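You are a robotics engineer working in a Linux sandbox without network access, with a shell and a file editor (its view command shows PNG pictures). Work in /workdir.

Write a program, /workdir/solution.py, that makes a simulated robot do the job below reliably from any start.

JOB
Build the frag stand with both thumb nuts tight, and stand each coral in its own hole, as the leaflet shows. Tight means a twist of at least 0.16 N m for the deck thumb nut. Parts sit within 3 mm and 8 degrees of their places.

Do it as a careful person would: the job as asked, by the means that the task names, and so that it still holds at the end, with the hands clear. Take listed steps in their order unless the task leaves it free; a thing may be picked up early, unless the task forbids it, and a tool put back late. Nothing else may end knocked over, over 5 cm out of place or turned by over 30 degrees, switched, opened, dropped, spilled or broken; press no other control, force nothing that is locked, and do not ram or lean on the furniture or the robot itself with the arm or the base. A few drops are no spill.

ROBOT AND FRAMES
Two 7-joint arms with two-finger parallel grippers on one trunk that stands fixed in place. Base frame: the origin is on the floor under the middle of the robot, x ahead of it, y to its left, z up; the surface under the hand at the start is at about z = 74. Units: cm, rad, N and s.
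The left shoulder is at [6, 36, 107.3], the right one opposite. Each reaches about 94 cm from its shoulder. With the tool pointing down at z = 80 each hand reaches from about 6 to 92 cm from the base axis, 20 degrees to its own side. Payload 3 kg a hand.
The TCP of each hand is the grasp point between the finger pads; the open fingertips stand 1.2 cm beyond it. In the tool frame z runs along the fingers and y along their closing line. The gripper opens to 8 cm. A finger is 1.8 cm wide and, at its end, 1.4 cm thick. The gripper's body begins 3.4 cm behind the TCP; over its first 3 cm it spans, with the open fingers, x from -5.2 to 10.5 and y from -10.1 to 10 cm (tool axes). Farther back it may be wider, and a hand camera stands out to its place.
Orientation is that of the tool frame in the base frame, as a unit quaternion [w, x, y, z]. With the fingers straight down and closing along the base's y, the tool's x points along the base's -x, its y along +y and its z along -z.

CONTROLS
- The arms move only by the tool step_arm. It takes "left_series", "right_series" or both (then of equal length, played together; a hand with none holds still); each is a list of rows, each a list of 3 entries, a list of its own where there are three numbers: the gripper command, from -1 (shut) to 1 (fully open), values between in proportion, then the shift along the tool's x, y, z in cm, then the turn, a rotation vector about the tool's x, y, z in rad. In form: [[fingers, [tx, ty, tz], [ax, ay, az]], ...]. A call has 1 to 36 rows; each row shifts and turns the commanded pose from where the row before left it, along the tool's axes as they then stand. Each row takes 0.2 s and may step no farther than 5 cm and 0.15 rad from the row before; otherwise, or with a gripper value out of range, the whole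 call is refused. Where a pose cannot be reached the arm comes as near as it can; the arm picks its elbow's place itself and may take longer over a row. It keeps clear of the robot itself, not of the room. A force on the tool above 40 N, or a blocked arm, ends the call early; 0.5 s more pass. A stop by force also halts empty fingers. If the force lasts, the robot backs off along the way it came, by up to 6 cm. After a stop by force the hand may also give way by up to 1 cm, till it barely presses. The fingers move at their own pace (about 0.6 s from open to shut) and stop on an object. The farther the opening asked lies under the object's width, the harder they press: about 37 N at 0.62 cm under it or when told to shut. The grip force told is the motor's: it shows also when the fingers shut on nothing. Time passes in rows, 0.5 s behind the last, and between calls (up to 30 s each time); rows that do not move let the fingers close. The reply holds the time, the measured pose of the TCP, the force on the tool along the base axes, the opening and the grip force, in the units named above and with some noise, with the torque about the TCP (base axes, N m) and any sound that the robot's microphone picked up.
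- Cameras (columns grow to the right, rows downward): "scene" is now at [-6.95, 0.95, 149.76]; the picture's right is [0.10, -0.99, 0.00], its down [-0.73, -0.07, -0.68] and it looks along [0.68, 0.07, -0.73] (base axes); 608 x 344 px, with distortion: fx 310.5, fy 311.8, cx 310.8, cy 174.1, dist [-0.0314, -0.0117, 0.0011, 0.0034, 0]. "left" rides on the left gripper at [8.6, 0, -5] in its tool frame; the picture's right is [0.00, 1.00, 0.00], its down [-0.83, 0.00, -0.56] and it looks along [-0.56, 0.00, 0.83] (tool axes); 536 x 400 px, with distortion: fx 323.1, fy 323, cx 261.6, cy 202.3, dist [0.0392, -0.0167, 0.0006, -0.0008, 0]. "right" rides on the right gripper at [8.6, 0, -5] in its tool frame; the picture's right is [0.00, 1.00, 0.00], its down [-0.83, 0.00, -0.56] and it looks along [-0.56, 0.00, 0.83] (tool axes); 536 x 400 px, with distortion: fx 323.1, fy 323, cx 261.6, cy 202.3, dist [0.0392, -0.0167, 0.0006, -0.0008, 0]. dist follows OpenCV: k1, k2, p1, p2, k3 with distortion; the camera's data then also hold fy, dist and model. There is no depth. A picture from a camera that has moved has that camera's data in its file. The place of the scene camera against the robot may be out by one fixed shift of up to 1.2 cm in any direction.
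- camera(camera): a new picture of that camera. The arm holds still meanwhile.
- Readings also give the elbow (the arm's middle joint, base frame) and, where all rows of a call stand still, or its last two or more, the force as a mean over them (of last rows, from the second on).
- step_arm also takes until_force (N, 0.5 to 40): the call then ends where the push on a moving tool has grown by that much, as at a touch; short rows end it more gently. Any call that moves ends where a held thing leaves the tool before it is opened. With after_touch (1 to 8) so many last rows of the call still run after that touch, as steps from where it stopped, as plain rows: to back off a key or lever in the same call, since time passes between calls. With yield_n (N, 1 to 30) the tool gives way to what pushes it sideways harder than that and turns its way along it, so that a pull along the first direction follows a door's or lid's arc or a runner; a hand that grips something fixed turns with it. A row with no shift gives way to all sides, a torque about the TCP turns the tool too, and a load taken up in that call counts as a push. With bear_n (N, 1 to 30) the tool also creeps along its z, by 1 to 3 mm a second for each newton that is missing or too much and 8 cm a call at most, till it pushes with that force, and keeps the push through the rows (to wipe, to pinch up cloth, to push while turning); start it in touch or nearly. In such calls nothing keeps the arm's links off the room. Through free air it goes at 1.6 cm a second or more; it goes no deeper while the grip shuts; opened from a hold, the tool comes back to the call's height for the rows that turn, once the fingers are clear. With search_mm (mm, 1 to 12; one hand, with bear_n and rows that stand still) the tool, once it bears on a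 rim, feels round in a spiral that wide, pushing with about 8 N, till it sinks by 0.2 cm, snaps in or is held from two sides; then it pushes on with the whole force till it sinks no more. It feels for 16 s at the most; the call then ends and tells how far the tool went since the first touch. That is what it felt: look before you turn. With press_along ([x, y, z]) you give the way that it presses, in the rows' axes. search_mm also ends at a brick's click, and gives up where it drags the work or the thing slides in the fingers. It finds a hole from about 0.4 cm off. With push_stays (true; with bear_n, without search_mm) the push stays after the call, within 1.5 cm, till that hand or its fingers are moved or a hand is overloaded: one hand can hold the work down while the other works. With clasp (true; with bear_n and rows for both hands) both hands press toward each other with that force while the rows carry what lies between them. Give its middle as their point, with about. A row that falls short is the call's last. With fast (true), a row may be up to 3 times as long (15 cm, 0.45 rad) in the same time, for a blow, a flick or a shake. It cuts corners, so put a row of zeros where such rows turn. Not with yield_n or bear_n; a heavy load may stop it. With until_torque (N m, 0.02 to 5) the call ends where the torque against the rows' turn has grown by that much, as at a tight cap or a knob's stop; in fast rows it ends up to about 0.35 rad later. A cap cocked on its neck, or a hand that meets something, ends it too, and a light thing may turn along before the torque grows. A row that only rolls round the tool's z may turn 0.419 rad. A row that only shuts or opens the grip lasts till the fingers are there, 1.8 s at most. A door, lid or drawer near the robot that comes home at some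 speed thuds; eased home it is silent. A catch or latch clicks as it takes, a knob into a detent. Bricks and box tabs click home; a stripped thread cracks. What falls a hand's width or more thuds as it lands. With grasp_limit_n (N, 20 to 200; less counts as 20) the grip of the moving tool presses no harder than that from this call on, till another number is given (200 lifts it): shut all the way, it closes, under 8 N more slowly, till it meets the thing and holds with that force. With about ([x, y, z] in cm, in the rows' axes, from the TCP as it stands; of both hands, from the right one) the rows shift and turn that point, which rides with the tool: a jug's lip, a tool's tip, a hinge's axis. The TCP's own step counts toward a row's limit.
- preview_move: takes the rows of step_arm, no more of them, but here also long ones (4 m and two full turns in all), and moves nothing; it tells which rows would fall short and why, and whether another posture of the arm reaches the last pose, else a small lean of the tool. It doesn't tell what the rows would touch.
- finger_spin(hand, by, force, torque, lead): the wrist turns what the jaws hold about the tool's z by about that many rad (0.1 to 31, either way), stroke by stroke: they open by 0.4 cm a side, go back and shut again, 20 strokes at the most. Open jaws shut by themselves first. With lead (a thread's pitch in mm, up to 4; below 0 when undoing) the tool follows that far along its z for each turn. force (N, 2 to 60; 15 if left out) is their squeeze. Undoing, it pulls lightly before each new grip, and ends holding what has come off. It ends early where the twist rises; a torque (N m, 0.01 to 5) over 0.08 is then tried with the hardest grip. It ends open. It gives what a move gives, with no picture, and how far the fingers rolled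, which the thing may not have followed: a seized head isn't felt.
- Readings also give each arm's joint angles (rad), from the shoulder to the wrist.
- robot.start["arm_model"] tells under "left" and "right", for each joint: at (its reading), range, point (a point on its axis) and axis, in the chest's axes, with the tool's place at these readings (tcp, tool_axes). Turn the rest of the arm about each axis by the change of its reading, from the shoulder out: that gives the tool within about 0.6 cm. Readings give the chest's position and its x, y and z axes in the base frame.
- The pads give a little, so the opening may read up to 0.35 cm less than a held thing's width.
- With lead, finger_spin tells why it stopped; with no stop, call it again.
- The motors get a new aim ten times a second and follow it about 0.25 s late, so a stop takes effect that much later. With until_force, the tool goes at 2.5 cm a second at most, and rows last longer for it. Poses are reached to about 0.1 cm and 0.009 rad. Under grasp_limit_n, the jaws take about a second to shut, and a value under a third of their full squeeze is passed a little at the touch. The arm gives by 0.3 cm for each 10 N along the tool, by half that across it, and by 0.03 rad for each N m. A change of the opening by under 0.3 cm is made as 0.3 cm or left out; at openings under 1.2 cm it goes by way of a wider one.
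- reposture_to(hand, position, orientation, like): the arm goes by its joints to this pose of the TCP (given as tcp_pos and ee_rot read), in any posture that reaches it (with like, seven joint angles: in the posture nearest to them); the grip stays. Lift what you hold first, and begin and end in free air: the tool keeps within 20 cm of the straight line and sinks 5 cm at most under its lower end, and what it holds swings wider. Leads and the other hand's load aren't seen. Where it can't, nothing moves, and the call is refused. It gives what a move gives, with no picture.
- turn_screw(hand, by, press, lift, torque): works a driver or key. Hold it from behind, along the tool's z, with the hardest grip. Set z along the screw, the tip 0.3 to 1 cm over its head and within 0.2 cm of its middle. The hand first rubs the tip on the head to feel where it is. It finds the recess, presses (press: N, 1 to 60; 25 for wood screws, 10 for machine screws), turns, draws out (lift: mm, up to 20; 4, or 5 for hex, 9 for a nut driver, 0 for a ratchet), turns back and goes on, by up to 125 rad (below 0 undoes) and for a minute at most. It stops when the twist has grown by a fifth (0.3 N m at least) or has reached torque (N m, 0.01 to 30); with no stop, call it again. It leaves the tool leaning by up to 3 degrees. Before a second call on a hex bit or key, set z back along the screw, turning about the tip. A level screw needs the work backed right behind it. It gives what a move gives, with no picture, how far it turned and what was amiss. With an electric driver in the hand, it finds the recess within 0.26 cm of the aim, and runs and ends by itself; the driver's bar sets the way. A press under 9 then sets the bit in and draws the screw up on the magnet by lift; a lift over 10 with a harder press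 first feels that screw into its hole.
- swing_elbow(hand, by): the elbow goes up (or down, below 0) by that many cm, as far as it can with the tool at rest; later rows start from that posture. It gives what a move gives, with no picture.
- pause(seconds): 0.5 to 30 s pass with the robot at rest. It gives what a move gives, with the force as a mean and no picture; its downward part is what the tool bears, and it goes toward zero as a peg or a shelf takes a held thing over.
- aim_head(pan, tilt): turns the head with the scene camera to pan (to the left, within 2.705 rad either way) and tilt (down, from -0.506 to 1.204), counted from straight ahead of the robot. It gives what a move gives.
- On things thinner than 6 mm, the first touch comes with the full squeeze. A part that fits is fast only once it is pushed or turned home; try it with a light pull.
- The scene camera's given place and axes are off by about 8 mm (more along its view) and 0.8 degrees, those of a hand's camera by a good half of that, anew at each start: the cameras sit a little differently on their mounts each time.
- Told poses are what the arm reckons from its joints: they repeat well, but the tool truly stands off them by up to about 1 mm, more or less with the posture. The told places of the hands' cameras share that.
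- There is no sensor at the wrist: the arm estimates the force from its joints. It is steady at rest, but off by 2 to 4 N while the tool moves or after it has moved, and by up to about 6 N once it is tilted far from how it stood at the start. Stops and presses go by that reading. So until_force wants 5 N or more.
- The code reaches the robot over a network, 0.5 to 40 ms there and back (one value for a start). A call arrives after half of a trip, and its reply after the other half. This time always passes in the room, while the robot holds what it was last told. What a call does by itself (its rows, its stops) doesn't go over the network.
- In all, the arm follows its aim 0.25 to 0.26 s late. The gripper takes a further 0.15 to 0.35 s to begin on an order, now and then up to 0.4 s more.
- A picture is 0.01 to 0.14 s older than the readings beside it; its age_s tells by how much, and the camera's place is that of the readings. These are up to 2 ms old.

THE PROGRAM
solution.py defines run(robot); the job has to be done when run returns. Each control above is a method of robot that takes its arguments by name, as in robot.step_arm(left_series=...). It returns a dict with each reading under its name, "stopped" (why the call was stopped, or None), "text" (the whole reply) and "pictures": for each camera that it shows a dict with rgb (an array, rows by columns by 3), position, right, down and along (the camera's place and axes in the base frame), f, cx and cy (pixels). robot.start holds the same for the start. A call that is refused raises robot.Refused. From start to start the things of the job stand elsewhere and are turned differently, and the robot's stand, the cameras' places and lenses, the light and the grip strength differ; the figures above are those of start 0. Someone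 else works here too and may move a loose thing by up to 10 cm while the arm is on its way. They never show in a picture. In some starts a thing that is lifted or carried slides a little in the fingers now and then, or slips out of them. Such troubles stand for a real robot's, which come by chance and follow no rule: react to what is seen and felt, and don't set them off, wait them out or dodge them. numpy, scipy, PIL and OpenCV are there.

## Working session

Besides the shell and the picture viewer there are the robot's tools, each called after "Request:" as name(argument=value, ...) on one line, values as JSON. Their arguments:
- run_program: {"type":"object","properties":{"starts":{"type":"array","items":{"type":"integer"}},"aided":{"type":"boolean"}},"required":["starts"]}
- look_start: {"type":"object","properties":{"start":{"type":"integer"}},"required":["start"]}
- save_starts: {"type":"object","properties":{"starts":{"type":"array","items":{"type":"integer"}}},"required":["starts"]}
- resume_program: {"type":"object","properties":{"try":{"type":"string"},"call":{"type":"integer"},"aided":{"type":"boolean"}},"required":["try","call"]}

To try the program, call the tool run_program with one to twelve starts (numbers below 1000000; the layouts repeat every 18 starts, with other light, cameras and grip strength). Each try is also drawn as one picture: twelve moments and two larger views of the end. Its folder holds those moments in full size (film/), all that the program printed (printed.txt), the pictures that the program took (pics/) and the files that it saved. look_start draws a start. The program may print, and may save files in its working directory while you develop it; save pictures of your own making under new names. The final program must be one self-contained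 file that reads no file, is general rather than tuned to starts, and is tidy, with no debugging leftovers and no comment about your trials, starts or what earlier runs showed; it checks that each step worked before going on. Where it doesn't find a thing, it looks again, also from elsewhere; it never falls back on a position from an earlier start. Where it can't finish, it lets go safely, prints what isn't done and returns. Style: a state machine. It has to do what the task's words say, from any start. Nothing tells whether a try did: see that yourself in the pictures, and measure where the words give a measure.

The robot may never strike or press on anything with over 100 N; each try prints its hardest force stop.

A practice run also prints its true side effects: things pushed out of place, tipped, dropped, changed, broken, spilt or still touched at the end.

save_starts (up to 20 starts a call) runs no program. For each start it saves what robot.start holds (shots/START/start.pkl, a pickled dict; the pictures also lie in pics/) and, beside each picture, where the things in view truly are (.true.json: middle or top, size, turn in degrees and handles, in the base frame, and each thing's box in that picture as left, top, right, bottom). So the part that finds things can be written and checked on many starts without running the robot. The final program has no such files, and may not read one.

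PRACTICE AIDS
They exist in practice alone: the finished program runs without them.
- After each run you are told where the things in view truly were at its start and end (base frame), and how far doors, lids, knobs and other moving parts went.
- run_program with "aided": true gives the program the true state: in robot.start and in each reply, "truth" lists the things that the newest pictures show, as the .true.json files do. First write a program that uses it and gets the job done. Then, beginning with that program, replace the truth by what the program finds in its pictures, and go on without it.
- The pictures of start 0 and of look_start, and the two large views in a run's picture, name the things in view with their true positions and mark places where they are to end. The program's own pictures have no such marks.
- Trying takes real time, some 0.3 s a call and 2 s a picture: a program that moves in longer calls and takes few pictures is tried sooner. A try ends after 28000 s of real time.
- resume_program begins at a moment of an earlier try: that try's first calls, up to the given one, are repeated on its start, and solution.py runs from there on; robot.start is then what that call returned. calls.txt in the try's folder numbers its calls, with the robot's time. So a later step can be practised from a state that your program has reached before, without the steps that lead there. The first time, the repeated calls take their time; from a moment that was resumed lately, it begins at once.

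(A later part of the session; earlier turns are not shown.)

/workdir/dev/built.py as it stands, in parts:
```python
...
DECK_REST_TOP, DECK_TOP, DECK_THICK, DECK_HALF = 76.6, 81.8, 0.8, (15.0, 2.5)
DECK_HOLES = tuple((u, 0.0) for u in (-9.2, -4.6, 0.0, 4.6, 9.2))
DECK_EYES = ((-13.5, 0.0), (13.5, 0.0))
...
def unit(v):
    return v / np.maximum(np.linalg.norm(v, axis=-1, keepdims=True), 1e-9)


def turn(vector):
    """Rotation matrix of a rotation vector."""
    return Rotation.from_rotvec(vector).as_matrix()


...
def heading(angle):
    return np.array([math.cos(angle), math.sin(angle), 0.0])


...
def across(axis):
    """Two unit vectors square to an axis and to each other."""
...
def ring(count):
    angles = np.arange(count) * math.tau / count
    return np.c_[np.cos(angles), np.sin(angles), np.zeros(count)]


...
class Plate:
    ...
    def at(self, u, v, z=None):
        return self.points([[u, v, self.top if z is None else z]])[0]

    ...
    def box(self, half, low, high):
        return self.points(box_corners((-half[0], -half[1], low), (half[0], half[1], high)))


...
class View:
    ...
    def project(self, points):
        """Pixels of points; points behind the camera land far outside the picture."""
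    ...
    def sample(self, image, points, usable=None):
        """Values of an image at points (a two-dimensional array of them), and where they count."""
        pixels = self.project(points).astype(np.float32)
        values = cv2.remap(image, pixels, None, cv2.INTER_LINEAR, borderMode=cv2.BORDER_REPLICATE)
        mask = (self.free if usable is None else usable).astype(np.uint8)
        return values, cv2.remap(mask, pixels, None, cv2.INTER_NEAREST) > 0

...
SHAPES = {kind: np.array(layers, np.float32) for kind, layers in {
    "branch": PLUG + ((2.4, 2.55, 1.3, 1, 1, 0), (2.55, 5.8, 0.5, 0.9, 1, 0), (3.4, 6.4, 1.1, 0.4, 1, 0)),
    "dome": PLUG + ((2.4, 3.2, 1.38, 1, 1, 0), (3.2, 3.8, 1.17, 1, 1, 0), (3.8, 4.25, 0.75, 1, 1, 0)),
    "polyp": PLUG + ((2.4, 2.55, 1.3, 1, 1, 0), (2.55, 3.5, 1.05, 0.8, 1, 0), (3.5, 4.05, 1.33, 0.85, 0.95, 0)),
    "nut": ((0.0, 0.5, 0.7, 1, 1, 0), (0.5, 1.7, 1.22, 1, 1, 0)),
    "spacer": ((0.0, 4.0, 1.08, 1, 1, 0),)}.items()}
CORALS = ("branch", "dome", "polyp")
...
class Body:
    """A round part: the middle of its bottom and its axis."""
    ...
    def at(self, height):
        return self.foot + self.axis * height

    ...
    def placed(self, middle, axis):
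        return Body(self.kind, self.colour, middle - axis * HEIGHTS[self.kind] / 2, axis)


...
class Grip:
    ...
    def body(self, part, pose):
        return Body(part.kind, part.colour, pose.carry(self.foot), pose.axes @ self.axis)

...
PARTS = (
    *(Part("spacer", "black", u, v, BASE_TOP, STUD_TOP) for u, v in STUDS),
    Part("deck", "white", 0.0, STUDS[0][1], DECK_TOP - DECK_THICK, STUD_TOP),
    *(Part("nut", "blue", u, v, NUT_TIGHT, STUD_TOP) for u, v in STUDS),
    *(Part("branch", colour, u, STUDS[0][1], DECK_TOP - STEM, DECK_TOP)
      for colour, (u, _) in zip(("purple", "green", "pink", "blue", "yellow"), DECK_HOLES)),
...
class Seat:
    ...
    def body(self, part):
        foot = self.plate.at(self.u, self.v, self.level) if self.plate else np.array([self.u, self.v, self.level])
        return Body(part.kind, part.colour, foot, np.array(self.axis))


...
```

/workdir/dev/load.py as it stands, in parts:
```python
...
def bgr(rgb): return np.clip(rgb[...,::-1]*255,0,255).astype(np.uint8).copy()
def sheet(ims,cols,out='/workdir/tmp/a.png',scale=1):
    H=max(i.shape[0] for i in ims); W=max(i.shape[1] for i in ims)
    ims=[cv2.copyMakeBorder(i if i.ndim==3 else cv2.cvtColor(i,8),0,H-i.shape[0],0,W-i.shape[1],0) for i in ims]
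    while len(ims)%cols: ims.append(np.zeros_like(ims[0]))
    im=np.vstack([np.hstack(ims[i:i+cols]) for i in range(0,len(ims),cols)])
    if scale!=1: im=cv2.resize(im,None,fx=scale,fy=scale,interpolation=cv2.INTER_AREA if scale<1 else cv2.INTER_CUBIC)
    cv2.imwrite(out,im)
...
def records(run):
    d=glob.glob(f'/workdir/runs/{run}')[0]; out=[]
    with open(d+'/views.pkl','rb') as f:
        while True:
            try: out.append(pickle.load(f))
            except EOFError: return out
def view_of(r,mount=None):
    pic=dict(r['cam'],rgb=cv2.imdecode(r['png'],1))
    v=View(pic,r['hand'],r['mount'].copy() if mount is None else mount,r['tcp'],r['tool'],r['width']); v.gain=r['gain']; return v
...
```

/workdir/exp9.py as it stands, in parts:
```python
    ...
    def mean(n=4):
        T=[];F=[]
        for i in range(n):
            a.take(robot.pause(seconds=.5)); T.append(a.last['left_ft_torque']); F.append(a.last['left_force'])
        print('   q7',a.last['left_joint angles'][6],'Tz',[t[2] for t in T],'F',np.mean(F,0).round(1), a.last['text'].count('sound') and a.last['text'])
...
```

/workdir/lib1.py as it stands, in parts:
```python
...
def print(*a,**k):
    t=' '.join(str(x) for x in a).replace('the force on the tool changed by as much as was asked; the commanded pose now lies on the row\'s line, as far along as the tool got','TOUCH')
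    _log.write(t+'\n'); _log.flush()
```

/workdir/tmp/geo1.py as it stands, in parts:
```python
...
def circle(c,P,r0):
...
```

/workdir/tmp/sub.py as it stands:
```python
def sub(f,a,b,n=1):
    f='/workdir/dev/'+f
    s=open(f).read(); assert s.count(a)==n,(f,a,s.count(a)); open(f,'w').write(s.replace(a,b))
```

View /workdir/tmp/a.png

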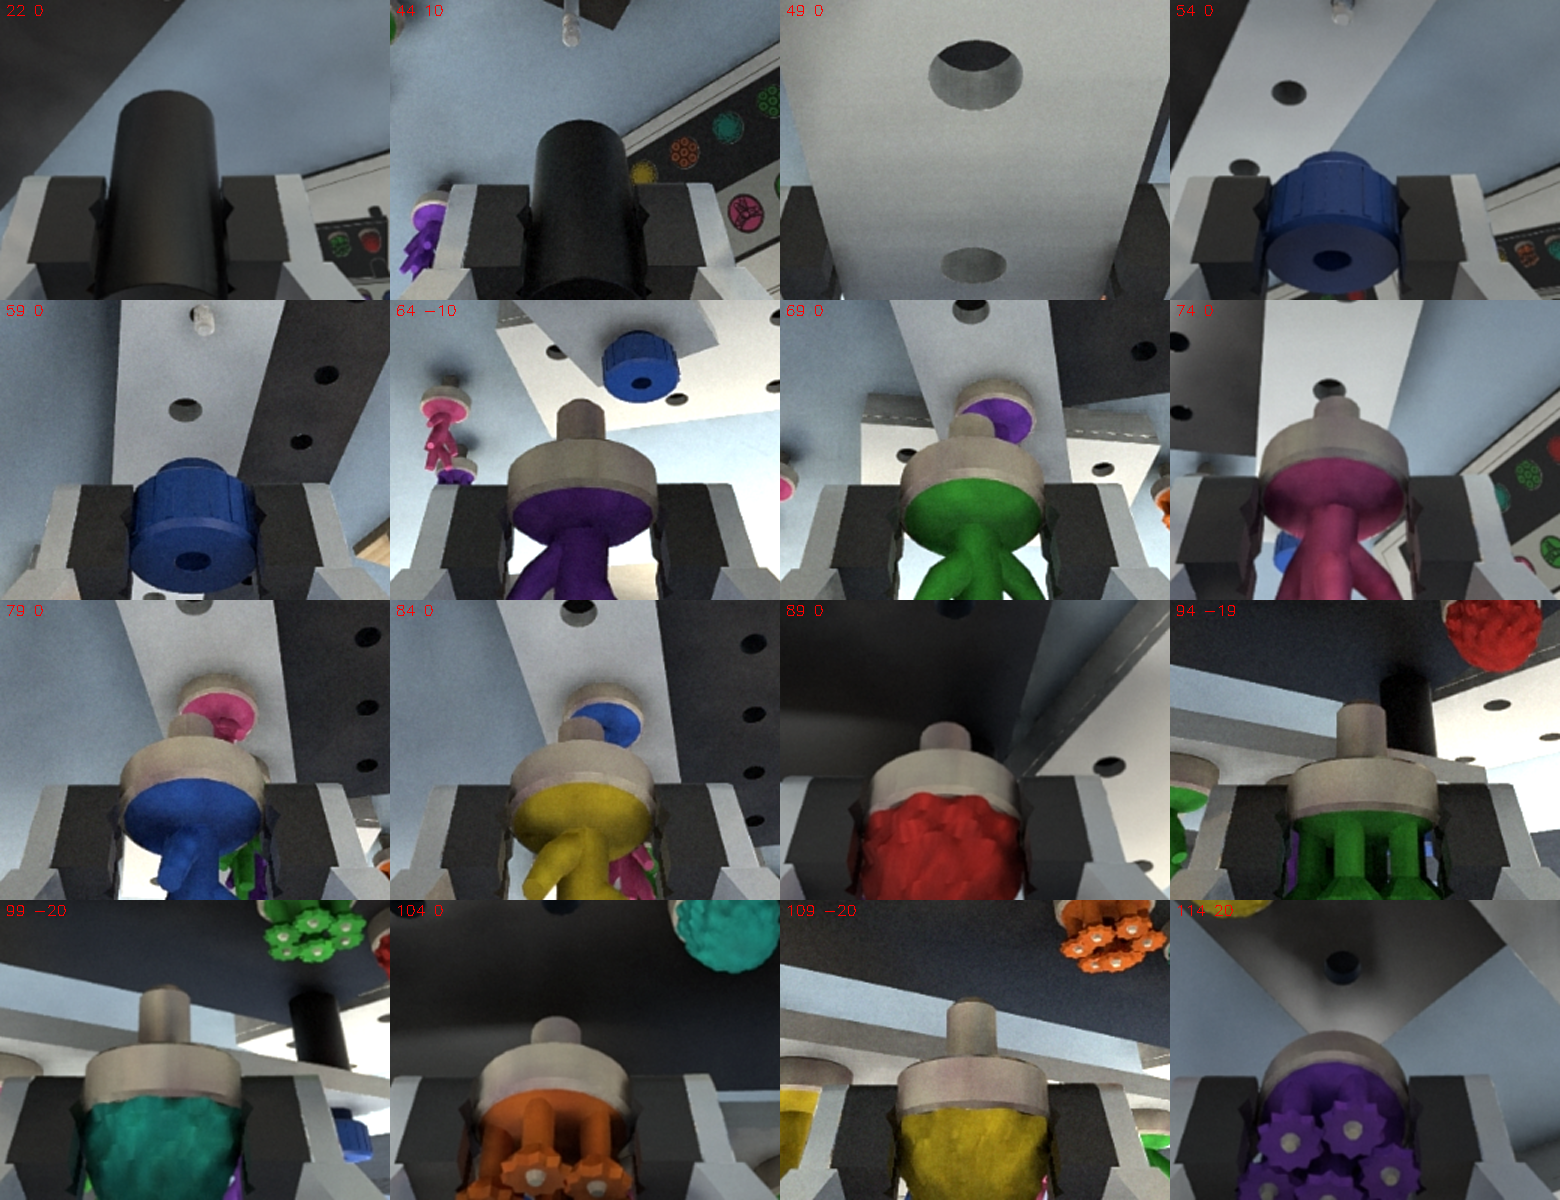

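```bash
cd /workdir && cat > dev/p4z_outline.py <<'E'
# ---------------------------------------------------------------- close fits by outline

# The turned pieces of each part, whose edges are sharp: bottom, top, radius.
TURNED = {"spacer": ((0.0, 4.0, 1.09),), "nut": ((0.0, 0.5, 0.7), (0.5, 1.7, 1.21)),
          **dict.fromkeys(CORALS, ((0.12, 1.6, 0.54), (1.6, 2.3, 1.5)))}


def edge_map(view):
    """Each pixel's edge as a vector at twice the angle of its normal, of length 1 on a clear edge."""
    if "edges" not in view.maps:
        image = cv2.GaussianBlur(np.sqrt(view.rgb + 0.03), (0, 0), 1.0)
        dx, dy = (cv2.Sobel(image, -1, *order) / 8 for order in ((1, 0), (0, 1)))
        xx, yy, xy = ((a * b).sum(axis=2) for a, b in ((dx, dx), (dy, dy), (dx, dy)))
        peak = cv2.dilate(xx + yy, np.ones((5, 5), np.uint8)) + 1e-4
        view.maps["edges"] = np.dstack([xx - yy, 2 * xy]) * (view.free / peak)[..., None]
    return view.maps["edges"]


def outline_marks(view, body):
    """Points on the sharp edges that a picture shows of a body, and the edges' directions there."""
    sides = np.array(across(body.axis))
    if body.kind == "deck":
        spokes, along = ring(20)[:, :2] @ sides, np.cross(view.tool[:, 1], body.axis)
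        holes = [(u, 0.6) for u, _ in DECK_HOLES] + [(u, 0.35) for u, _ in DECK_EYES]
        points = np.concatenate([body.at(DECK_THICK) + u * along + radius * spokes for u, radius in holes])
        ways = np.tile(np.cross(body.axis, spokes), (len(holes), 1))
        shown = np.ones(len(points), bool)
    else:
        points, ways = [], []
        level, height = sides @ (view.place - body.foot), body.axis @ (view.place - body.foot)
        for low, high, radius in TURNED[body.kind]:
            spokes = ring(int(radius * 40))[:, :2]
            for z, capped in ((low, height < low), (high, height > high)):
                rim = spokes[(spokes @ level > radius) != capped] @ sides
                points.append(body.at(z) + radius * rim)
                ways.append(np.cross(body.axis, rim))
            for sign in (-1, 1):
                angle = math.atan2(level[1], level[0]) + sign * math.acos(min(1.0, radius / np.linalg.norm(level)))
                points.append(body.at(np.arange(low + 0.08, high, 0.16)[:, None]) + radius * heading(angle)[:2] @ sides)
                ways.append(np.tile(body.axis, (len(points[-1]), 1)))
        points, ways = np.concatenate(points), np.concatenate(ways)
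        rays = points + unit(view.place - points) * np.arange(0.3, 6.0, 0.15)[:, None, None] - body.foot
        up, out = rays @ body.axis, np.linalg.norm(rays @ sides.T, axis=-1)
        shown = ~np.any([(up > low) & (up < high) & (out < radius - 0.05)
                         for low, high, radius in SHAPES[body.kind][:, :3]], axis=(0, 1))
    shown &= view.sample(view.raw, points[None])[1][0]
    return points[shown], ways[shown]


def fit_outline(views, body, freedoms):
    """The placing whose outline lies best on the pictures' edges, and the share of it that does.

    Each freedom is a likely shift and turn; the search draws placings from them, ever more narrowly.
    """
    def shifted(values):
        change = values @ freedoms
        return body.placed(body.middle + change[:3], turn(change[3:]) @ body.axis)

    chance, best, share = np.random.default_rng(0), np.zeros((1, len(freedoms))), 0.0
    for spread, blur in ((1.0, 2.5), (0.4, 2.0), (0.25, 1.4), (0.15, 1.0), (0.1, 0.7), (0.05, 0.7), (0.02, 0.7)):
        trials = np.r_[best, best[chance.integers(len(best), size=1500)] + spread * chance.normal(size=(1500, len(freedoms)))]
        centre, changes = shifted(best[0]), (trials - best[0]) @ freedoms
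        spins, met, count = turn(changes[:, 3:]).transpose(0, 2, 1), np.zeros(len(trials)), 6
        for view in views:
            points, ways = outline_marks(view, centre)
            if len(points):
                du, dv = unit(view.project(points + 0.02 * ways) - view.project(points)).T
                moved = (points - centre.middle) @ spins + centre.middle + changes[:, None, :3]
                values, seen = view.sample(cv2.GaussianBlur(edge_map(view), (0, 0), blur), moved)
                met += (values * seen[..., None] * np.c_[dv * dv - du * du, -2 * du * dv]).sum(axis=(1, 2))
                count += len(points)
        shares = met * math.hypot(1.0, blur) / count
        order = np.argsort(0.015 * (trials ** 2).sum(axis=1) - shares)
        best, share = trials[order[:25]], shares[order[0]]
    return shifted(best[0]), share


def sight_held(views, body, tool):
    """How a held part sits now: about as it was taken, or slid and turned between the fingers."""
    def freedoms(shifts, turns):
        pivot = body.middle - views[0].tcp
        spins = tool.T[:2] * np.c_[turns]
        return np.r_[np.c_[tool.T * np.c_[shifts], np.zeros((3, 3))], np.c_[np.cross(spins, pivot), spins]]

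    lever = 0.3 if body.kind == "deck" else 1.0
    still, share = fit_outline(views, body, freedoms([0.1, 0.1, 0.05], [0.01, 0.02 * lever]))
    slid, better = fit_outline(views, body, freedoms([0.4, 0.08, 0.5], [0.04, 0.2 * lever]))
    return (slid, better) if better > share + 0.12 else (still, share)


E
cat > tmp/t32.py <<'E'
import sys; sys.path.insert(0,'/workdir/dev')
from load import *
def name(p): return {'spacer': 'deck spacer', 'nut': 'deck thumb nut', 'deck': 'upper deck'}.get(p.kind, f'{p.colour} {p.kind} coral')
def tru(r,p,b):
    T=[t for t in r['truth'] or [] if t['name']==name(p) and np.linalg.norm(b.middle-t['centre'])<3]
    return np.array(T[0]['centre']) if T else np.full(3,np.nan)
def draw(v,bs,box=(140,200,400,400),k=1.5):
    im=cv2.resize(bgr(v.rgb)[box[1]:box[3],box[0]:box[2]],None,fx=k,fy=k,interpolation=cv2.INTER_CUBIC)
    for b,c in zip(bs,((0,0,255),(0,255,0))):
        for q in (v.project(outline_marks(v,b)[0])-box[:2]+.5)*k-.5: cv2.circle(im,tuple(np.round(q).astype(int)),1,c,-1)
    return im
if __name__=='__main__':
  R=records(sys.argv[1]); ims=[]; last=None; rng=np.random.default_rng(1)
  for n,r in enumerate(R):
    if r['state']=='line_up':
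        p=PARTS[r['part']]; v=view_of(r); T=r['tool']
        b=Body(p.kind,p.colour,T@r['grip'][0]+r['tcp'],T@r['grip'][1]); t0=time.time()
        f,s=sight_held([v],b,T); dt=time.time()-t0
        d=rng.normal(size=3)*[.35,0,.35]; a=rng.normal()*.15*(.3 if p.kind=='deck' else 1); Rr=turn(T[:,1]*a)
        b2=Body(p.kind,p.colour,Rr@(b.foot-r['tcp'])+r['tcp']+T@d,Rr@b.axis); f2,s2=sight_held([v],b2,T)
        print(n,str(p)[:12].ljust(12),'%.2f'%s,'foot',(f.foot-b.foot)@T,'ax',((f.axis-b.axis)@T)[:2],'err0',(b.middle-tru(r,p,b))@T,'| from',d,'%.2f'%a,'-> %.2f'%s2,(f2.foot-f.foot)@T,((f2.axis-f.axis)@T)[:1])
        if r['part']!=last: ims.append(draw(v,[f]))
        last=r['part']
  print(dt); sheet(ims,4)
E
python3 tmp/t32.py 023_start72
```

```text
22 black spacer 0.77 foot [-0.16 -0.03 -0.01] ax [0.01 0.  ] err0 [0.26 0.14 0.05] | from [0.12 0.   0.12] -0.20 -> 0.70 [-0.21 -0.01  0.08] [0.17]
23 black spacer 0.75 foot [-0.15 -0.01 -0.02] ax [0.01 0.  ] err0 [ 0.17  0.11 -0.06] | from [ 0.32  0.   -0.19] 0.09 -> 0.74 [-0.13 -0.02  0.07] [0.09]
44 black spacer 0.60 foot [-0.34  0.01 -0.06] ax [ 0.02 -0.  ] err0 [0.35 0.03 0.08] | from [0.13 0.   0.01] 0.08 -> 0.61 [-0.06 -0.    0.01] [0.04]
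45 black spacer 0.67 foot [-0.35  0.05 -0.06] ax [ 0.03 -0.  ] err0 [ 0.34 -0.01  0.08] | from [-0.26 -0.   -0.17] 0.09 -> 0.62 [ 0.17 -0.01 -0.08] [-0.1]
49 white deck   0.65 foot [ 0.03  0.04 -0.03] ax [ 0. -0.] err0 [-0.09  0.01  0.03] | from [ 0.01 -0.   -0.27] -0.01 -> 0.57 [ 0.06 -0.   -0.06] [0.]
50 white deck   0.69 foot [ 0.06  0.03 -0.01] ax [ 0. -0.] err0 [-0.02 -0.06 -0.02] | from [ 0.   -0.    0.45] 0.05 -> 0.69 [ 0.    0.01 -0.  ] [-0.]
54 blue nut     0.47 foot [-0.04  0.03 -0.02] ax [0.02 0.  ] err0 [ 0.25  0.11 -0.02] | from [-0.95 -0.   -0.06] -0.06 -> 0.48 [-0.24 -0.01  0.12] [0.07]
55 blue nut     0.52 foot [-0.06  0.03 -0.03] ax [0.02 0.  ] err0 [0.21 0.16 0.03] | from [0.07 0.   0.74] -0.17 -> 0.53 [-0.24 -0.01  0.12] [0.07]
59 blue nut     0.51 foot [ 0.03  0.   -0.01] ax [ 0.02 -0.  ] err0 [nan nan nan] | from [-0.13  0.    0.23] 0.10 -> 0.52 [-0.07  0.01  0.04] [0.03]
60 blue nut     0.51 foot [-0.01  0.02 -0.05] ax [0.02 0.  ] err0 [nan nan nan] | from [-0.18 -0.    0.06] 0.02 -> 0.43 [-0.19 -0.01  0.08] [-0.03]
64 purple branc 0.63 foot [-0.03  0.03 -0.  ] ax [-0. -0.] err0 [-0.09  0.01 -0.07] | from [-0.43 -0.   -0.03] -0.14 -> 0.64 [-0.15 -0.    0.18] [-0.02]
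65 purple branc 0.46 foot [-0.02  0.03 -0.02] ax [-0.01 -0.  ] err0 [-0.12  0.07  0.03] | from [-0.03  0.    0.01] -0.08 -> 0.37 [-0.22 -0.01  0.05] [0.06]
69 green branch 0.41 foot [-0.06  0.05 -0.03] ax [-0. -0.] err0 [ 0.   -0.08 -0.05] | from [0.21 0.   0.11] -0.12 -> 0.44 [ 0.17 -0.   -0.14] [-0.]
70 green branch 0.44 foot [-0.06  0.05 -0.02] ax [-0. -0.] err0 [-0.02 -0.03  0.06] | from [ 0.26 -0.    0.31] -0.16 -> 0.45 [ 0.12  0.01 -0.12] [0.]
74 pink branch  0.53 foot [0.14 0.01 0.07] ax [0.01 0.  ] err0 [ 0.15  0.07 -0.28] | from [ 0.32 -0.   -0.44] -0.05 -> 0.56 [-0.12 -0.02  0.13] [-0.]
75 pink branch  0.60 foot [ 0.13 -0.01  0.07] ax [0.01 0.  ] err0 [ 0.16  0.08 -0.31] | from [ 0.02  0.   -0.34] -0.17 -> 0.63 [-0.15 -0.02  0.15] [0.]
79 blue branch  0.45 foot [-0.09  0.03 -0.02] ax [ 0. -0.] err0 [-0.08  0.   -0.02] | from [ 0.07 -0.    0.08] 0.11 -> 0.46 [-0.13  0.01  0.13] [-0.01]
80 blue branch  0.51 foot [-0.11  0.05 -0.03] ax [ 0. -0.] err0 [-0.13  0.03  0.04] | from [-0.58  0.    0.43] -0.04 -> 0.45 [-0.53  0.02  0.46] [0.01]
84 yellow branc 0.48 foot [-0.02  0.03 -0.01] ax [ 0. -0.] err0 [-0.16  0.07 -0.09] | from [-0.28  0.    0.09] 0.13 -> 0.46 [-0.19  0.01  0.2 ] [-0.01]
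85 yellow branc 0.53 foot [-0.06 -0.01 -0.02] ax [-0. -0.] err0 [-0.13  0.   -0.05] | from [-0.12 -0.   -0.04] -0.07 -> 0.48 [-0.06  0.   -0.  ] [0.02]
89 red dome cor 0.61 foot [-0.12 -0.01 -0.03] ax [-0.01  0.  ] err0 [0.06 0.11 0.08] | from [ 0.27  0.   -0.57] -0.18 -> 0.62 [ 0.31  0.01 -0.3 ] [0.01]
90 red dome cor 0.62 foot [-0.11  0.   -0.03] ax [-0.01  0.  ] err0 [0.01 0.14 0.05] | from [ 0.31  0.   -0.22] -0.00 -> 0.62 [ 0.25  0.02 -0.24] [0.01]
94 green polyp  0.48 foot [-0.06  0.03 -0.03] ax [-0.01  0.  ] err0 [-0.09 -0.   -0.  ] | from [0.16 0.   0.31] 0.04 -> 0.48 [ 0.08  0.   -0.06] [-0.]
95 green polyp  0.56 foot [-0.04  0.03 -0.03] ax [-0.01  0.  ] err0 [-0.07  0.02  0.  ] | from [-0.03 -0.    0.37] -0.34 -> 0.57 [-0.08  0.    0.08] [-0.01]
99 teal dome co 0.47 foot [-0.02 -0.03 -0.01] ax [-0.  0.] err0 [-0.09  0.07 -0.04] | from [-0.05  0.   -0.5 ] 0.05 -> 0.51 [-0.07 -0.03  0.09] [0.]
100 teal dome co 0.57 foot [-0.08 -0.   -0.01] ax [-0.  0.] err0 [-0.16  0.   -0.06] | from [-0.23  0.   -0.04] 0.10 -> 0.57 [-0.08 -0.    0.09] [-0.01]
104 orange polyp 0.59 foot [-0.05  0.03 -0.02] ax [-0.01 -0.  ] err0 [-0.08  0.09  0.01] | from [ 0.43  0.   -0.31] -0.23 -> 0.62 [ 0.2  -0.   -0.18] [0.]
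105 orange polyp 0.60 foot [-0.04  0.03 -0.02] ax [-0. -0.] err0 [-0.06  0.1  -0.1 ] | from [ 0.61 -0.   -0.24] 0.02 -> 0.63 [ 0.33  0.01 -0.29] [0.]
109 yellow dome  0.47 foot [-0.09  0.03 -0.04] ax [-0.01 -0.  ] err0 [-0.05  0.05 -0.01] | from [-0.07  0.    0.01] 0.00 -> 0.47 [-0.02  0.    0.02] [-0.]
110 yellow dome  0.54 foot [-0.05  0.03 -0.03] ax [-0.01 -0.  ] err0 [-0.02 -0.01 -0.05] | from [-0.25  0.   -0.36] 0.10 -> 0.56 [-0.26  0.02  0.28] [-0.03]
114 purple polyp 0.61 foot [-0.03  0.03 -0.01] ax [-0. -0.] err0 [ 0.13 -0.06  0.08] | from [ 0.53 -0.   -0.86] 0.09 -> 0.58 [ 0.14  0.01 -0.78] [-0.02]
115 purple polyp 0.65 foot [-0.57 -0.08 -0.6 ] ax [0.07 0.01] err0 [ 0.08  0.01 -0.01] | from [ 0.89 -0.   -0.44] 0.09 -> 0.56 [ 0.6  -0.03 -0.22] [-0.09]
0.058486223220825195
```

View /workdir/tmp/a.png

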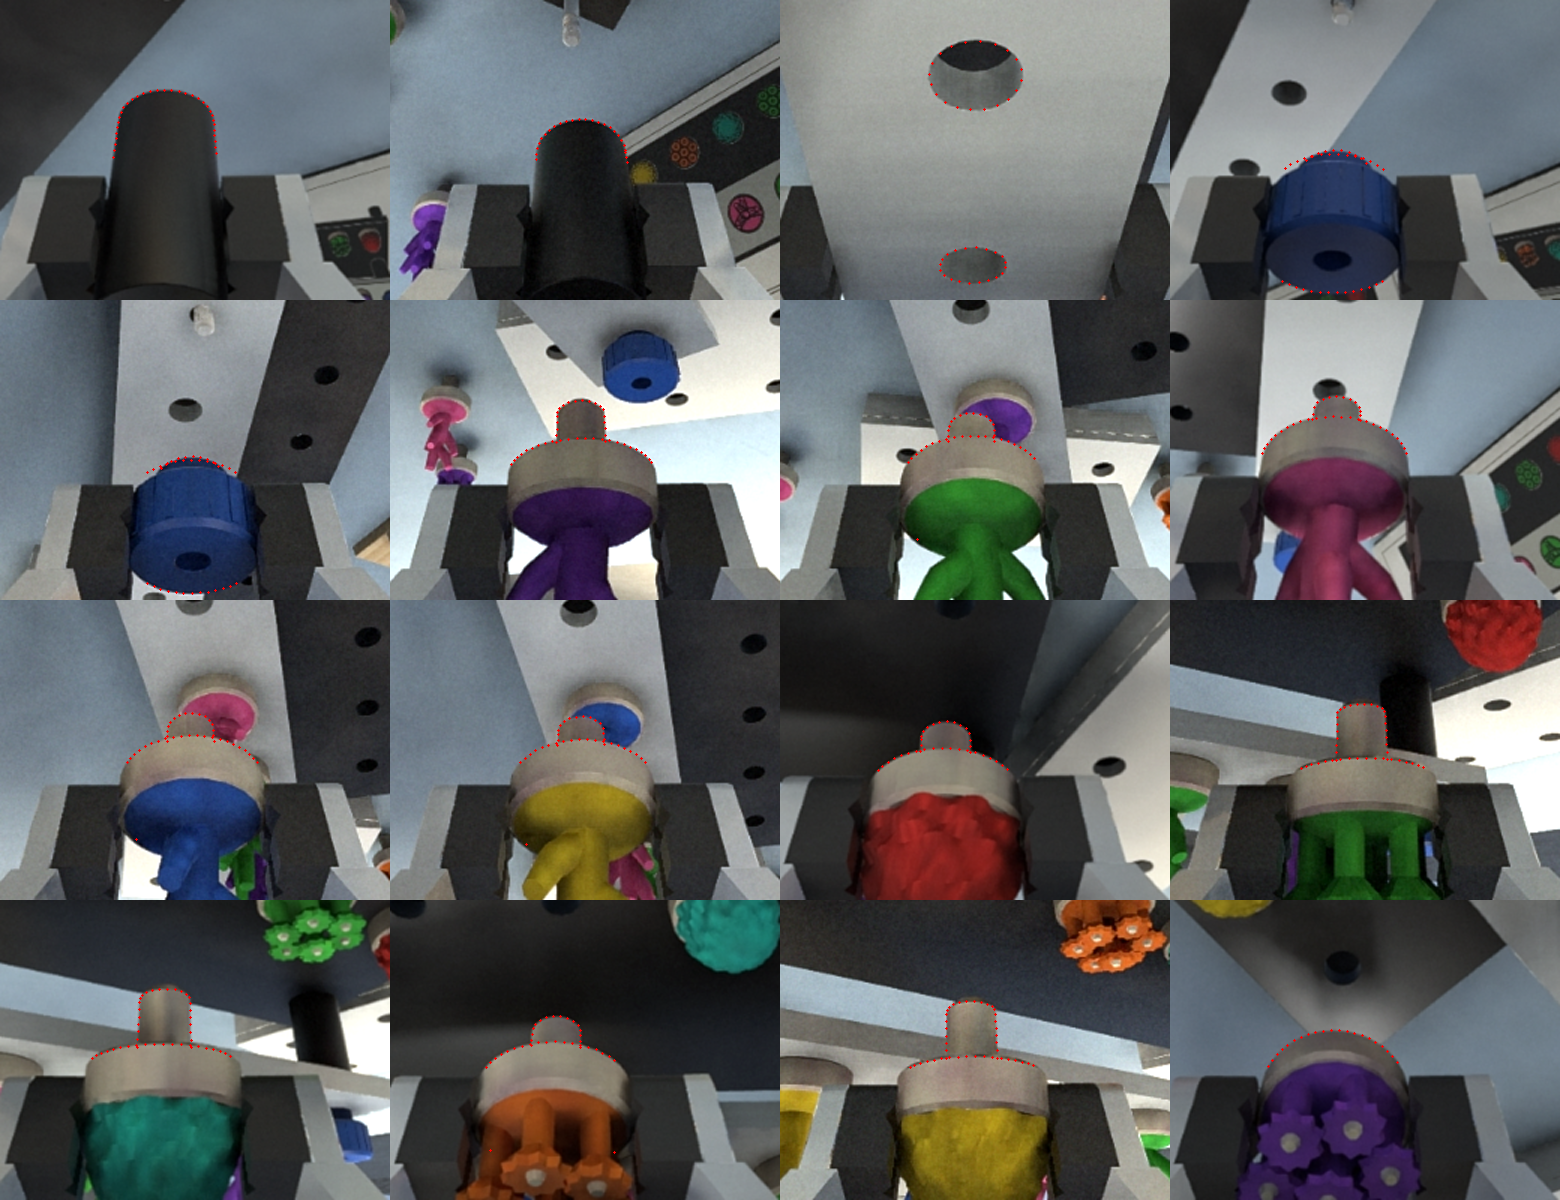

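```bash
cd /workdir && grep 'c28[6-9] \|c29[0-9] \|c300 ' runs/023_start72/log.txt | cut -c1-140; cat > tmp/t33.py <<'E'
import sys; sys.path.insert(0,'/workdir/dev'); sys.path.insert(0,'/workdir/tmp')
from t32 import *
R=records('023_start72'); ims=[]
for n,r in enumerate(R):
    if r['state']=='take' and r['part']!=2:
        p=PARTS[r['part']]; vs=[view_of(R[n-1]),view_of(r)]; b=Body(p.kind,p.colour,*r['body'])
        f,s=fit_outline(vs,b,np.eye(6)[:2]*.2); T=r['tool']
        print(n,str(p)[:12].ljust(12),'%.2f'%s,(f.foot-b.foot)@T,'err',(f.middle-tru(r,p,b))@T, r['hand'])
        c=vs[1].project(f.middle).astype(int)
        if len(ims)<8: ims.append(draw(vs[1],[f],(c[0]-65,c[1]-75,c[0]+65,c[1]+75),3))
sheet(ims,4)
E
python3 tmp/t33.py
```

```text
 670.3 c286    pic 72 left
 670.3 c286    sight shift 0.04 score 0.88 err [-0.04  0.14  0.  ] tilt 0/0
 670.3 c286 == take pink branch coral
 671.5 c287    . step l n3 p[78.81, 31.1, 79.46] f[-0.6, -0.6, 2.3] w4.47 q7 -0.379   
 671.5 c288    pic 73 left
 671.5 c288    sight shift 0.02 score 0.89 err [-0.03  0.13  0.  ] tilt 0/0
 672.4 c289    . step l n1 p[78.82, 31.1, 78.8] f[0.3, 0.1, 2.4] w4.47 q7 -0.377   
 673.7 c290    . step l n4 p[78.78, 31.18, 77.25] f[-0.1, 0.4, 0.9] w4.47 q7 -0.365 {'until_force': 8.0}  
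 675.3 c291    . step l n1 p[78.79, 31.08, 77.25] f[-0.6, -0.3, 0.8] w2.83 q7 -0.36   
 676.7 c292    . step l n4 p[78.78, 31.16, 79.24] f[-0.7, -0.2, -1.6] w2.83 q7 -0.365 {'until_force': 12.0}  
 677.6 c293    . step l n2 p[78.76, 31.07, 84.22] f[0.0, 0.3, -1.7] w2.83 q7 -0.379   
 677.6 c293 == carry pink branch coral
 680.6 c294    . step l n11 p[71.47, 7.85, 90.14] f[-0.4, -1.6, -0.2] w2.83 q7 -0.353   
 680.6 c294    put cost 0.0 open 3.75
 680.6 c294 == line_up pink branch coral
 681.3 c295    . step l n1 p[71.47, 7.89, 90.13] f[-0.6, -1.7, -0.2] w2.83 q7 -0.353   
 681.3 c296    pic 74 left
 681.3 c296    follow [ 68.27   6.95 -68.07] share [0.44, 0.44] (array([-0.23,  0.15]), -69.0)
 681.3 c296    load err [-0.02  0.17  0.28] tilt 0/0 moved [-0.  0. -0.] [0. 0. 0.]
 682.4 c297    . step l n2 p[71.48, 8.3, 87.26] f[-0.2, 0.2, -0.6] w2.83 q7 -0.347   
 682.4 c298    pic 75 left
 682.4 c298    follow [ 68.33   6.99 -67.98] share [0.47, 0.47] (array([-0.17,  0.19]), -69.0)
 682.4 c298    load err [-0.01  0.18  0.31] tilt 0/0 moved [-0.  0.  0.] [ 0.  0. -0.]
 683.6 c299    . step l n3 p[71.53, 8.35, 85.66] f[-0.9, 0.1, 1.4] w2.83 q7 -0.353   
 683.6 c299 == set_down pink branch coral
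 686.7 c300    . step l n14 p[71.59, 8.28, 83.69] f[-1.5, -0.3, 1.3] w2.83 q7 -0.347 {'until_force': 5.0} stopped in row 13 (left hand): TOU
 686.7 c300    height 0.24 -> let_go
 686.7 c300 == let_go pink branch coral
21 black spacer 0.77 [-0.08  0.01  0.  ] err [0.11 0.07 0.  ] left
43 black spacer 0.50 [-0.27 -0.07 -0.05] err [0.05 0.05 0.01] right
53 blue nut     0.56 [-0.09 -0.06  0.  ] err [ 0.14  0.14 -0.05] left
58 blue nut     0.58 [ 0.02 -0.    0.  ] err [nan nan nan] right
63 purple branc 0.43 [0.   0.02 0.  ] err [-0.08 -0.02  0.02] right
68 green branch 0.39 [-0.02  0.01  0.  ] err [ 0.02 -0.   -0.  ] right
73 pink branch  0.51 [-0.01  0.01  0.  ] err [ 0.11  0.08 -0.  ] left
78 blue branch  0.51 [-0.05 -0.01  0.  ] err [-0.11  0.08 -0.  ] right
83 yellow branc 0.47 [-0.04  0.02  0.  ] err [-0.09  0.03  0.  ] right
88 red dome cor 0.47 [-0.05 -0.01 -0.  ] err [-0.02  0.19  0.  ] left
93 green polyp  0.42 [-0.02  0.02  0.01] err [-0.04  0.05  0.01] right
98 teal dome co 0.43 [-0.1  -0.02  0.04] err [-0.06  0.04  0.02] left
103 orange polyp 0.38 [-0.1   0.01 -0.  ] err [-0.    0.11 -0.  ] left
108 yellow dome  0.43 [-0.07 -0.01  0.03] err [-0.01  0.01  0.  ] right
113 purple polyp 0.49 [ 0.07 -0.2   0.02] err [ 0.22 -0.17  0.08] left
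```

View /workdir/tmp/a.png

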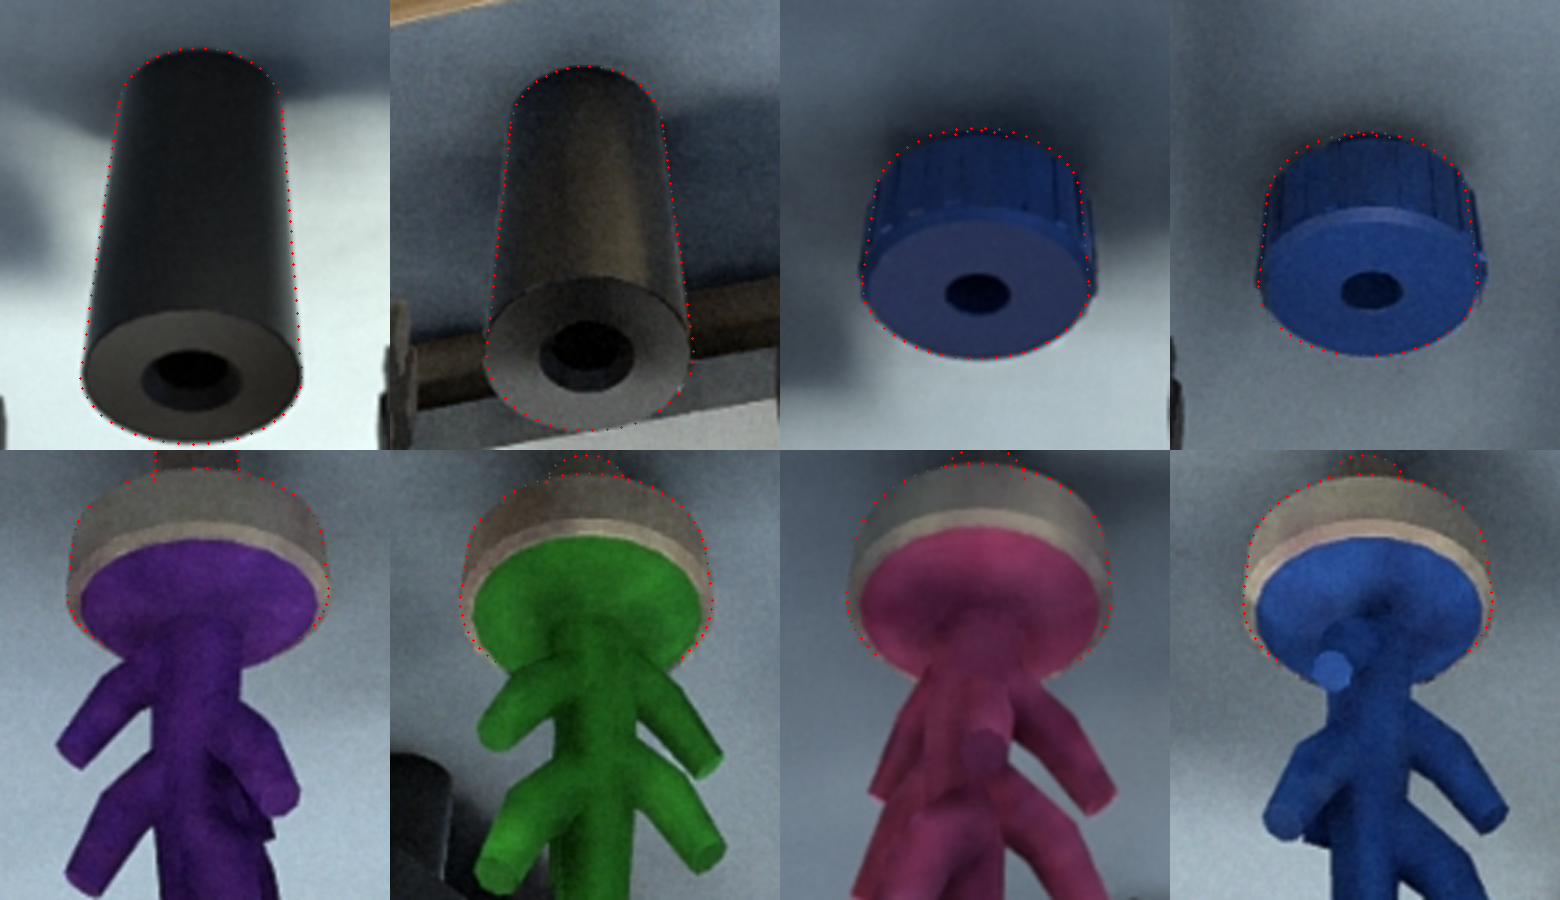

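```bash
cd /workdir && python3 - <<'E'
import sys; sys.path.insert(0,'tmp')
from sub import sub
f='p4z_outline.py'
sub(f,'''          **dict.fromkeys(CORALS, ((0.12, 1.6, 0.54), (1.6, 2.3, 1.5)))}
''','''          **dict.fromkeys(CORALS, ((0.12, 1.6, 0.54), (1.6, 2.3, 1.5)))}
# A circle that shows on each part from above, at a bore or where the colour begins: height, radius.
CIRCLES = {"spacer": (4.0, 0.5), "nut": (1.7, 0.34), "branch": (2.4, 1.33), "polyp": (2.4, 1.33), "dome": (2.4, 1.4)}
''')
sub(f,'''        points, ways = np.concatenate(points), np.concatenate(ways)
''','''        z, radius = CIRCLES[body.kind]
        if height > z:
            spokes = ring(40)[:, :2] @ sides
            points.append(body.at(z) + radius * spokes)
            ways.append(np.cross(body.axis, spokes))
        points, ways = np.concatenate(points), np.concatenate(ways)
''')
E
cat > tmp/t34.py <<'E'
import sys; sys.path.insert(0,'/workdir/dev'); sys.path.insert(0,'/workdir/tmp')
from t32 import *
R=records('023_start72'); D={}
for n,r in enumerate(R):
    if r['state']=='take' and r['part']!=2:
        p=PARTS[r['part']]; vs=[view_of(r)]; b=Body(p.kind,p.colour,*r['body'])
        D.setdefault(p.kind,[]).append((vs,fit_outline(vs,b,np.eye(6)[:2]*.2)[0]))
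    if r['state']=='line_up' and r['part'] not in(2,7) and R[n-1]['state']=='line_up':
        p=PARTS[r['part']]; vs=[view_of(r)]; T=r['tool']; b=Body(p.kind,p.colour,T@r['grip'][0]+r['tcp'],T@r['grip'][1])
        D.setdefault(p.kind,[]).append((vs,fit_outline(vs,b,np.eye(6)[:2]*.2)[0]))
def sc(kinds): return np.mean([fit_outline(vs,b,np.eye(6)[:2]*.15)[1] for k in kinds for vs,b in D[k]])
def scan(kinds,setter,vals,lab):
    out=[]
    for x in vals: setter(x); out.append(sc(kinds))
    setter(vals[int(np.argmax(out))]); print(lab,kinds,[(round(float(a),2),round(float(b),3)) for a,b in zip(vals,out)])
def T(kinds,i,j):
    def f(x):
        for k in kinds: t=[list(l) for l in S.TURNED[k]]; t[i][j]=x; S.TURNED[k]=t
    return f
def C(k,j):
    def f(x): c=list(S.CIRCLES[k]); c[j]=x; S.CIRCLES[k]=c
    return f
A=np.arange
scan(['nut'],T(['nut'],1,0),A(.5,.85,.05),'low');scan(['nut'],T(['nut'],1,1),A(1.5,1.75,.05),'high');scan(['nut'],T(['nut'],1,2),A(1.15,1.28,.02),'r');scan(['nut'],T(['nut'],0,2),A(.6,.9,.05),'r0');scan(['nut'],C('nut',1),A(.28,.4,.02),'bore')
scan(['spacer'],T(['spacer'],0,2),A(1.06,1.15,.02),'r');scan(['spacer'],C('spacer',1),A(.44,.56,.02),'bore')
for k in CORALS: scan([k],C(k,1),A(1.26,1.5,.04),'circle')
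scan(CORALS,T(CORALS,0,0),A(0,.3,.06),'tip');scan(CORALS,T(CORALS,0,2),A(.48,.6,.02),'stem');scan(CORALS,T(CORALS,1,2),A(1.44,1.55,.02),'disc');scan(CORALS,T(CORALS,1,1),A(2.15,2.45,.08),'disctop');scan(CORALS,T(CORALS,1,0),A(1.5,1.75,.05),'discbot')
E
python3 tmp/t34.py
```

```text
low ['nut'] [(0.5, 0.578), (0.55, 0.585), (0.6, 0.57), (0.65, 0.538), (0.7, 0.514), (0.75, 0.502), (0.8, 0.495)]
high ['nut'] [(1.5, 0.555), (1.55, 0.515), (1.6, 0.505), (1.65, 0.57), (1.7, 0.585)]
r ['nut'] [(1.15, 0.546), (1.17, 0.569), (1.19, 0.585), (1.21, 0.585), (1.23, 0.574), (1.25, 0.558), (1.27, 0.531)]
r0 ['nut'] [(0.6, 0.593), (0.65, 0.579), (0.7, 0.585), (0.75, 0.614), (0.8, 0.622), (0.85, 0.581), (0.9, 0.542)]
bore ['nut'] [(0.28, 0.53), (0.3, 0.592), (0.32, 0.63), (0.34, 0.622), (0.36, 0.574), (0.38, 0.505)]
r ['spacer'] [(1.06, 0.683), (1.08, 0.702), (1.1, 0.665), (1.12, 0.591), (1.14, 0.513)]
bore ['spacer'] [(0.44, 0.664), (0.46, 0.686), (0.48, 0.7), (0.5, 0.702), (0.52, 0.689), (0.54, 0.666), (0.56, 0.644)]
circle ['branch'] [(1.26, 0.49), (1.3, 0.518), (1.34, 0.504), (1.38, 0.453), (1.42, 0.403), (1.46, 0.407)]
circle ['dome'] [(1.26, 0.498), (1.3, 0.507), (1.34, 0.509), (1.38, 0.502), (1.42, 0.491), (1.46, 0.469)]
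circle ['polyp'] [(1.26, 0.494), (1.3, 0.518), (1.34, 0.504), (1.38, 0.456), (1.42, 0.409), (1.46, 0.409)]
tip ('branch', 'dome', 'polyp') [(0.0, 0.482), (0.06, 0.509), (0.12, 0.516), (0.18, 0.497), (0.24, 0.47)]
stem ('branch', 'dome', 'polyp') [(0.48, 0.478), (0.5, 0.492), (0.52, 0.505), (0.54, 0.516), (0.56, 0.516), (0.58, 0.502)]
disc ('branch', 'dome', 'polyp') [(1.44, 0.439), (1.46, 0.473), (1.48, 0.501), (1.5, 0.516), (1.52, 0.516), (1.54, 0.498)]
disctop ('branch', 'dome', 'polyp') [(2.15, 0.52), (2.23, 0.52), (2.31, 0.516), (2.39, 0.513)]
discbot ('branch', 'dome', 'polyp') [(1.5, 0.442), (1.55, 0.504), (1.6, 0.52), (1.65, 0.48), (1.7, 0.428)]
```

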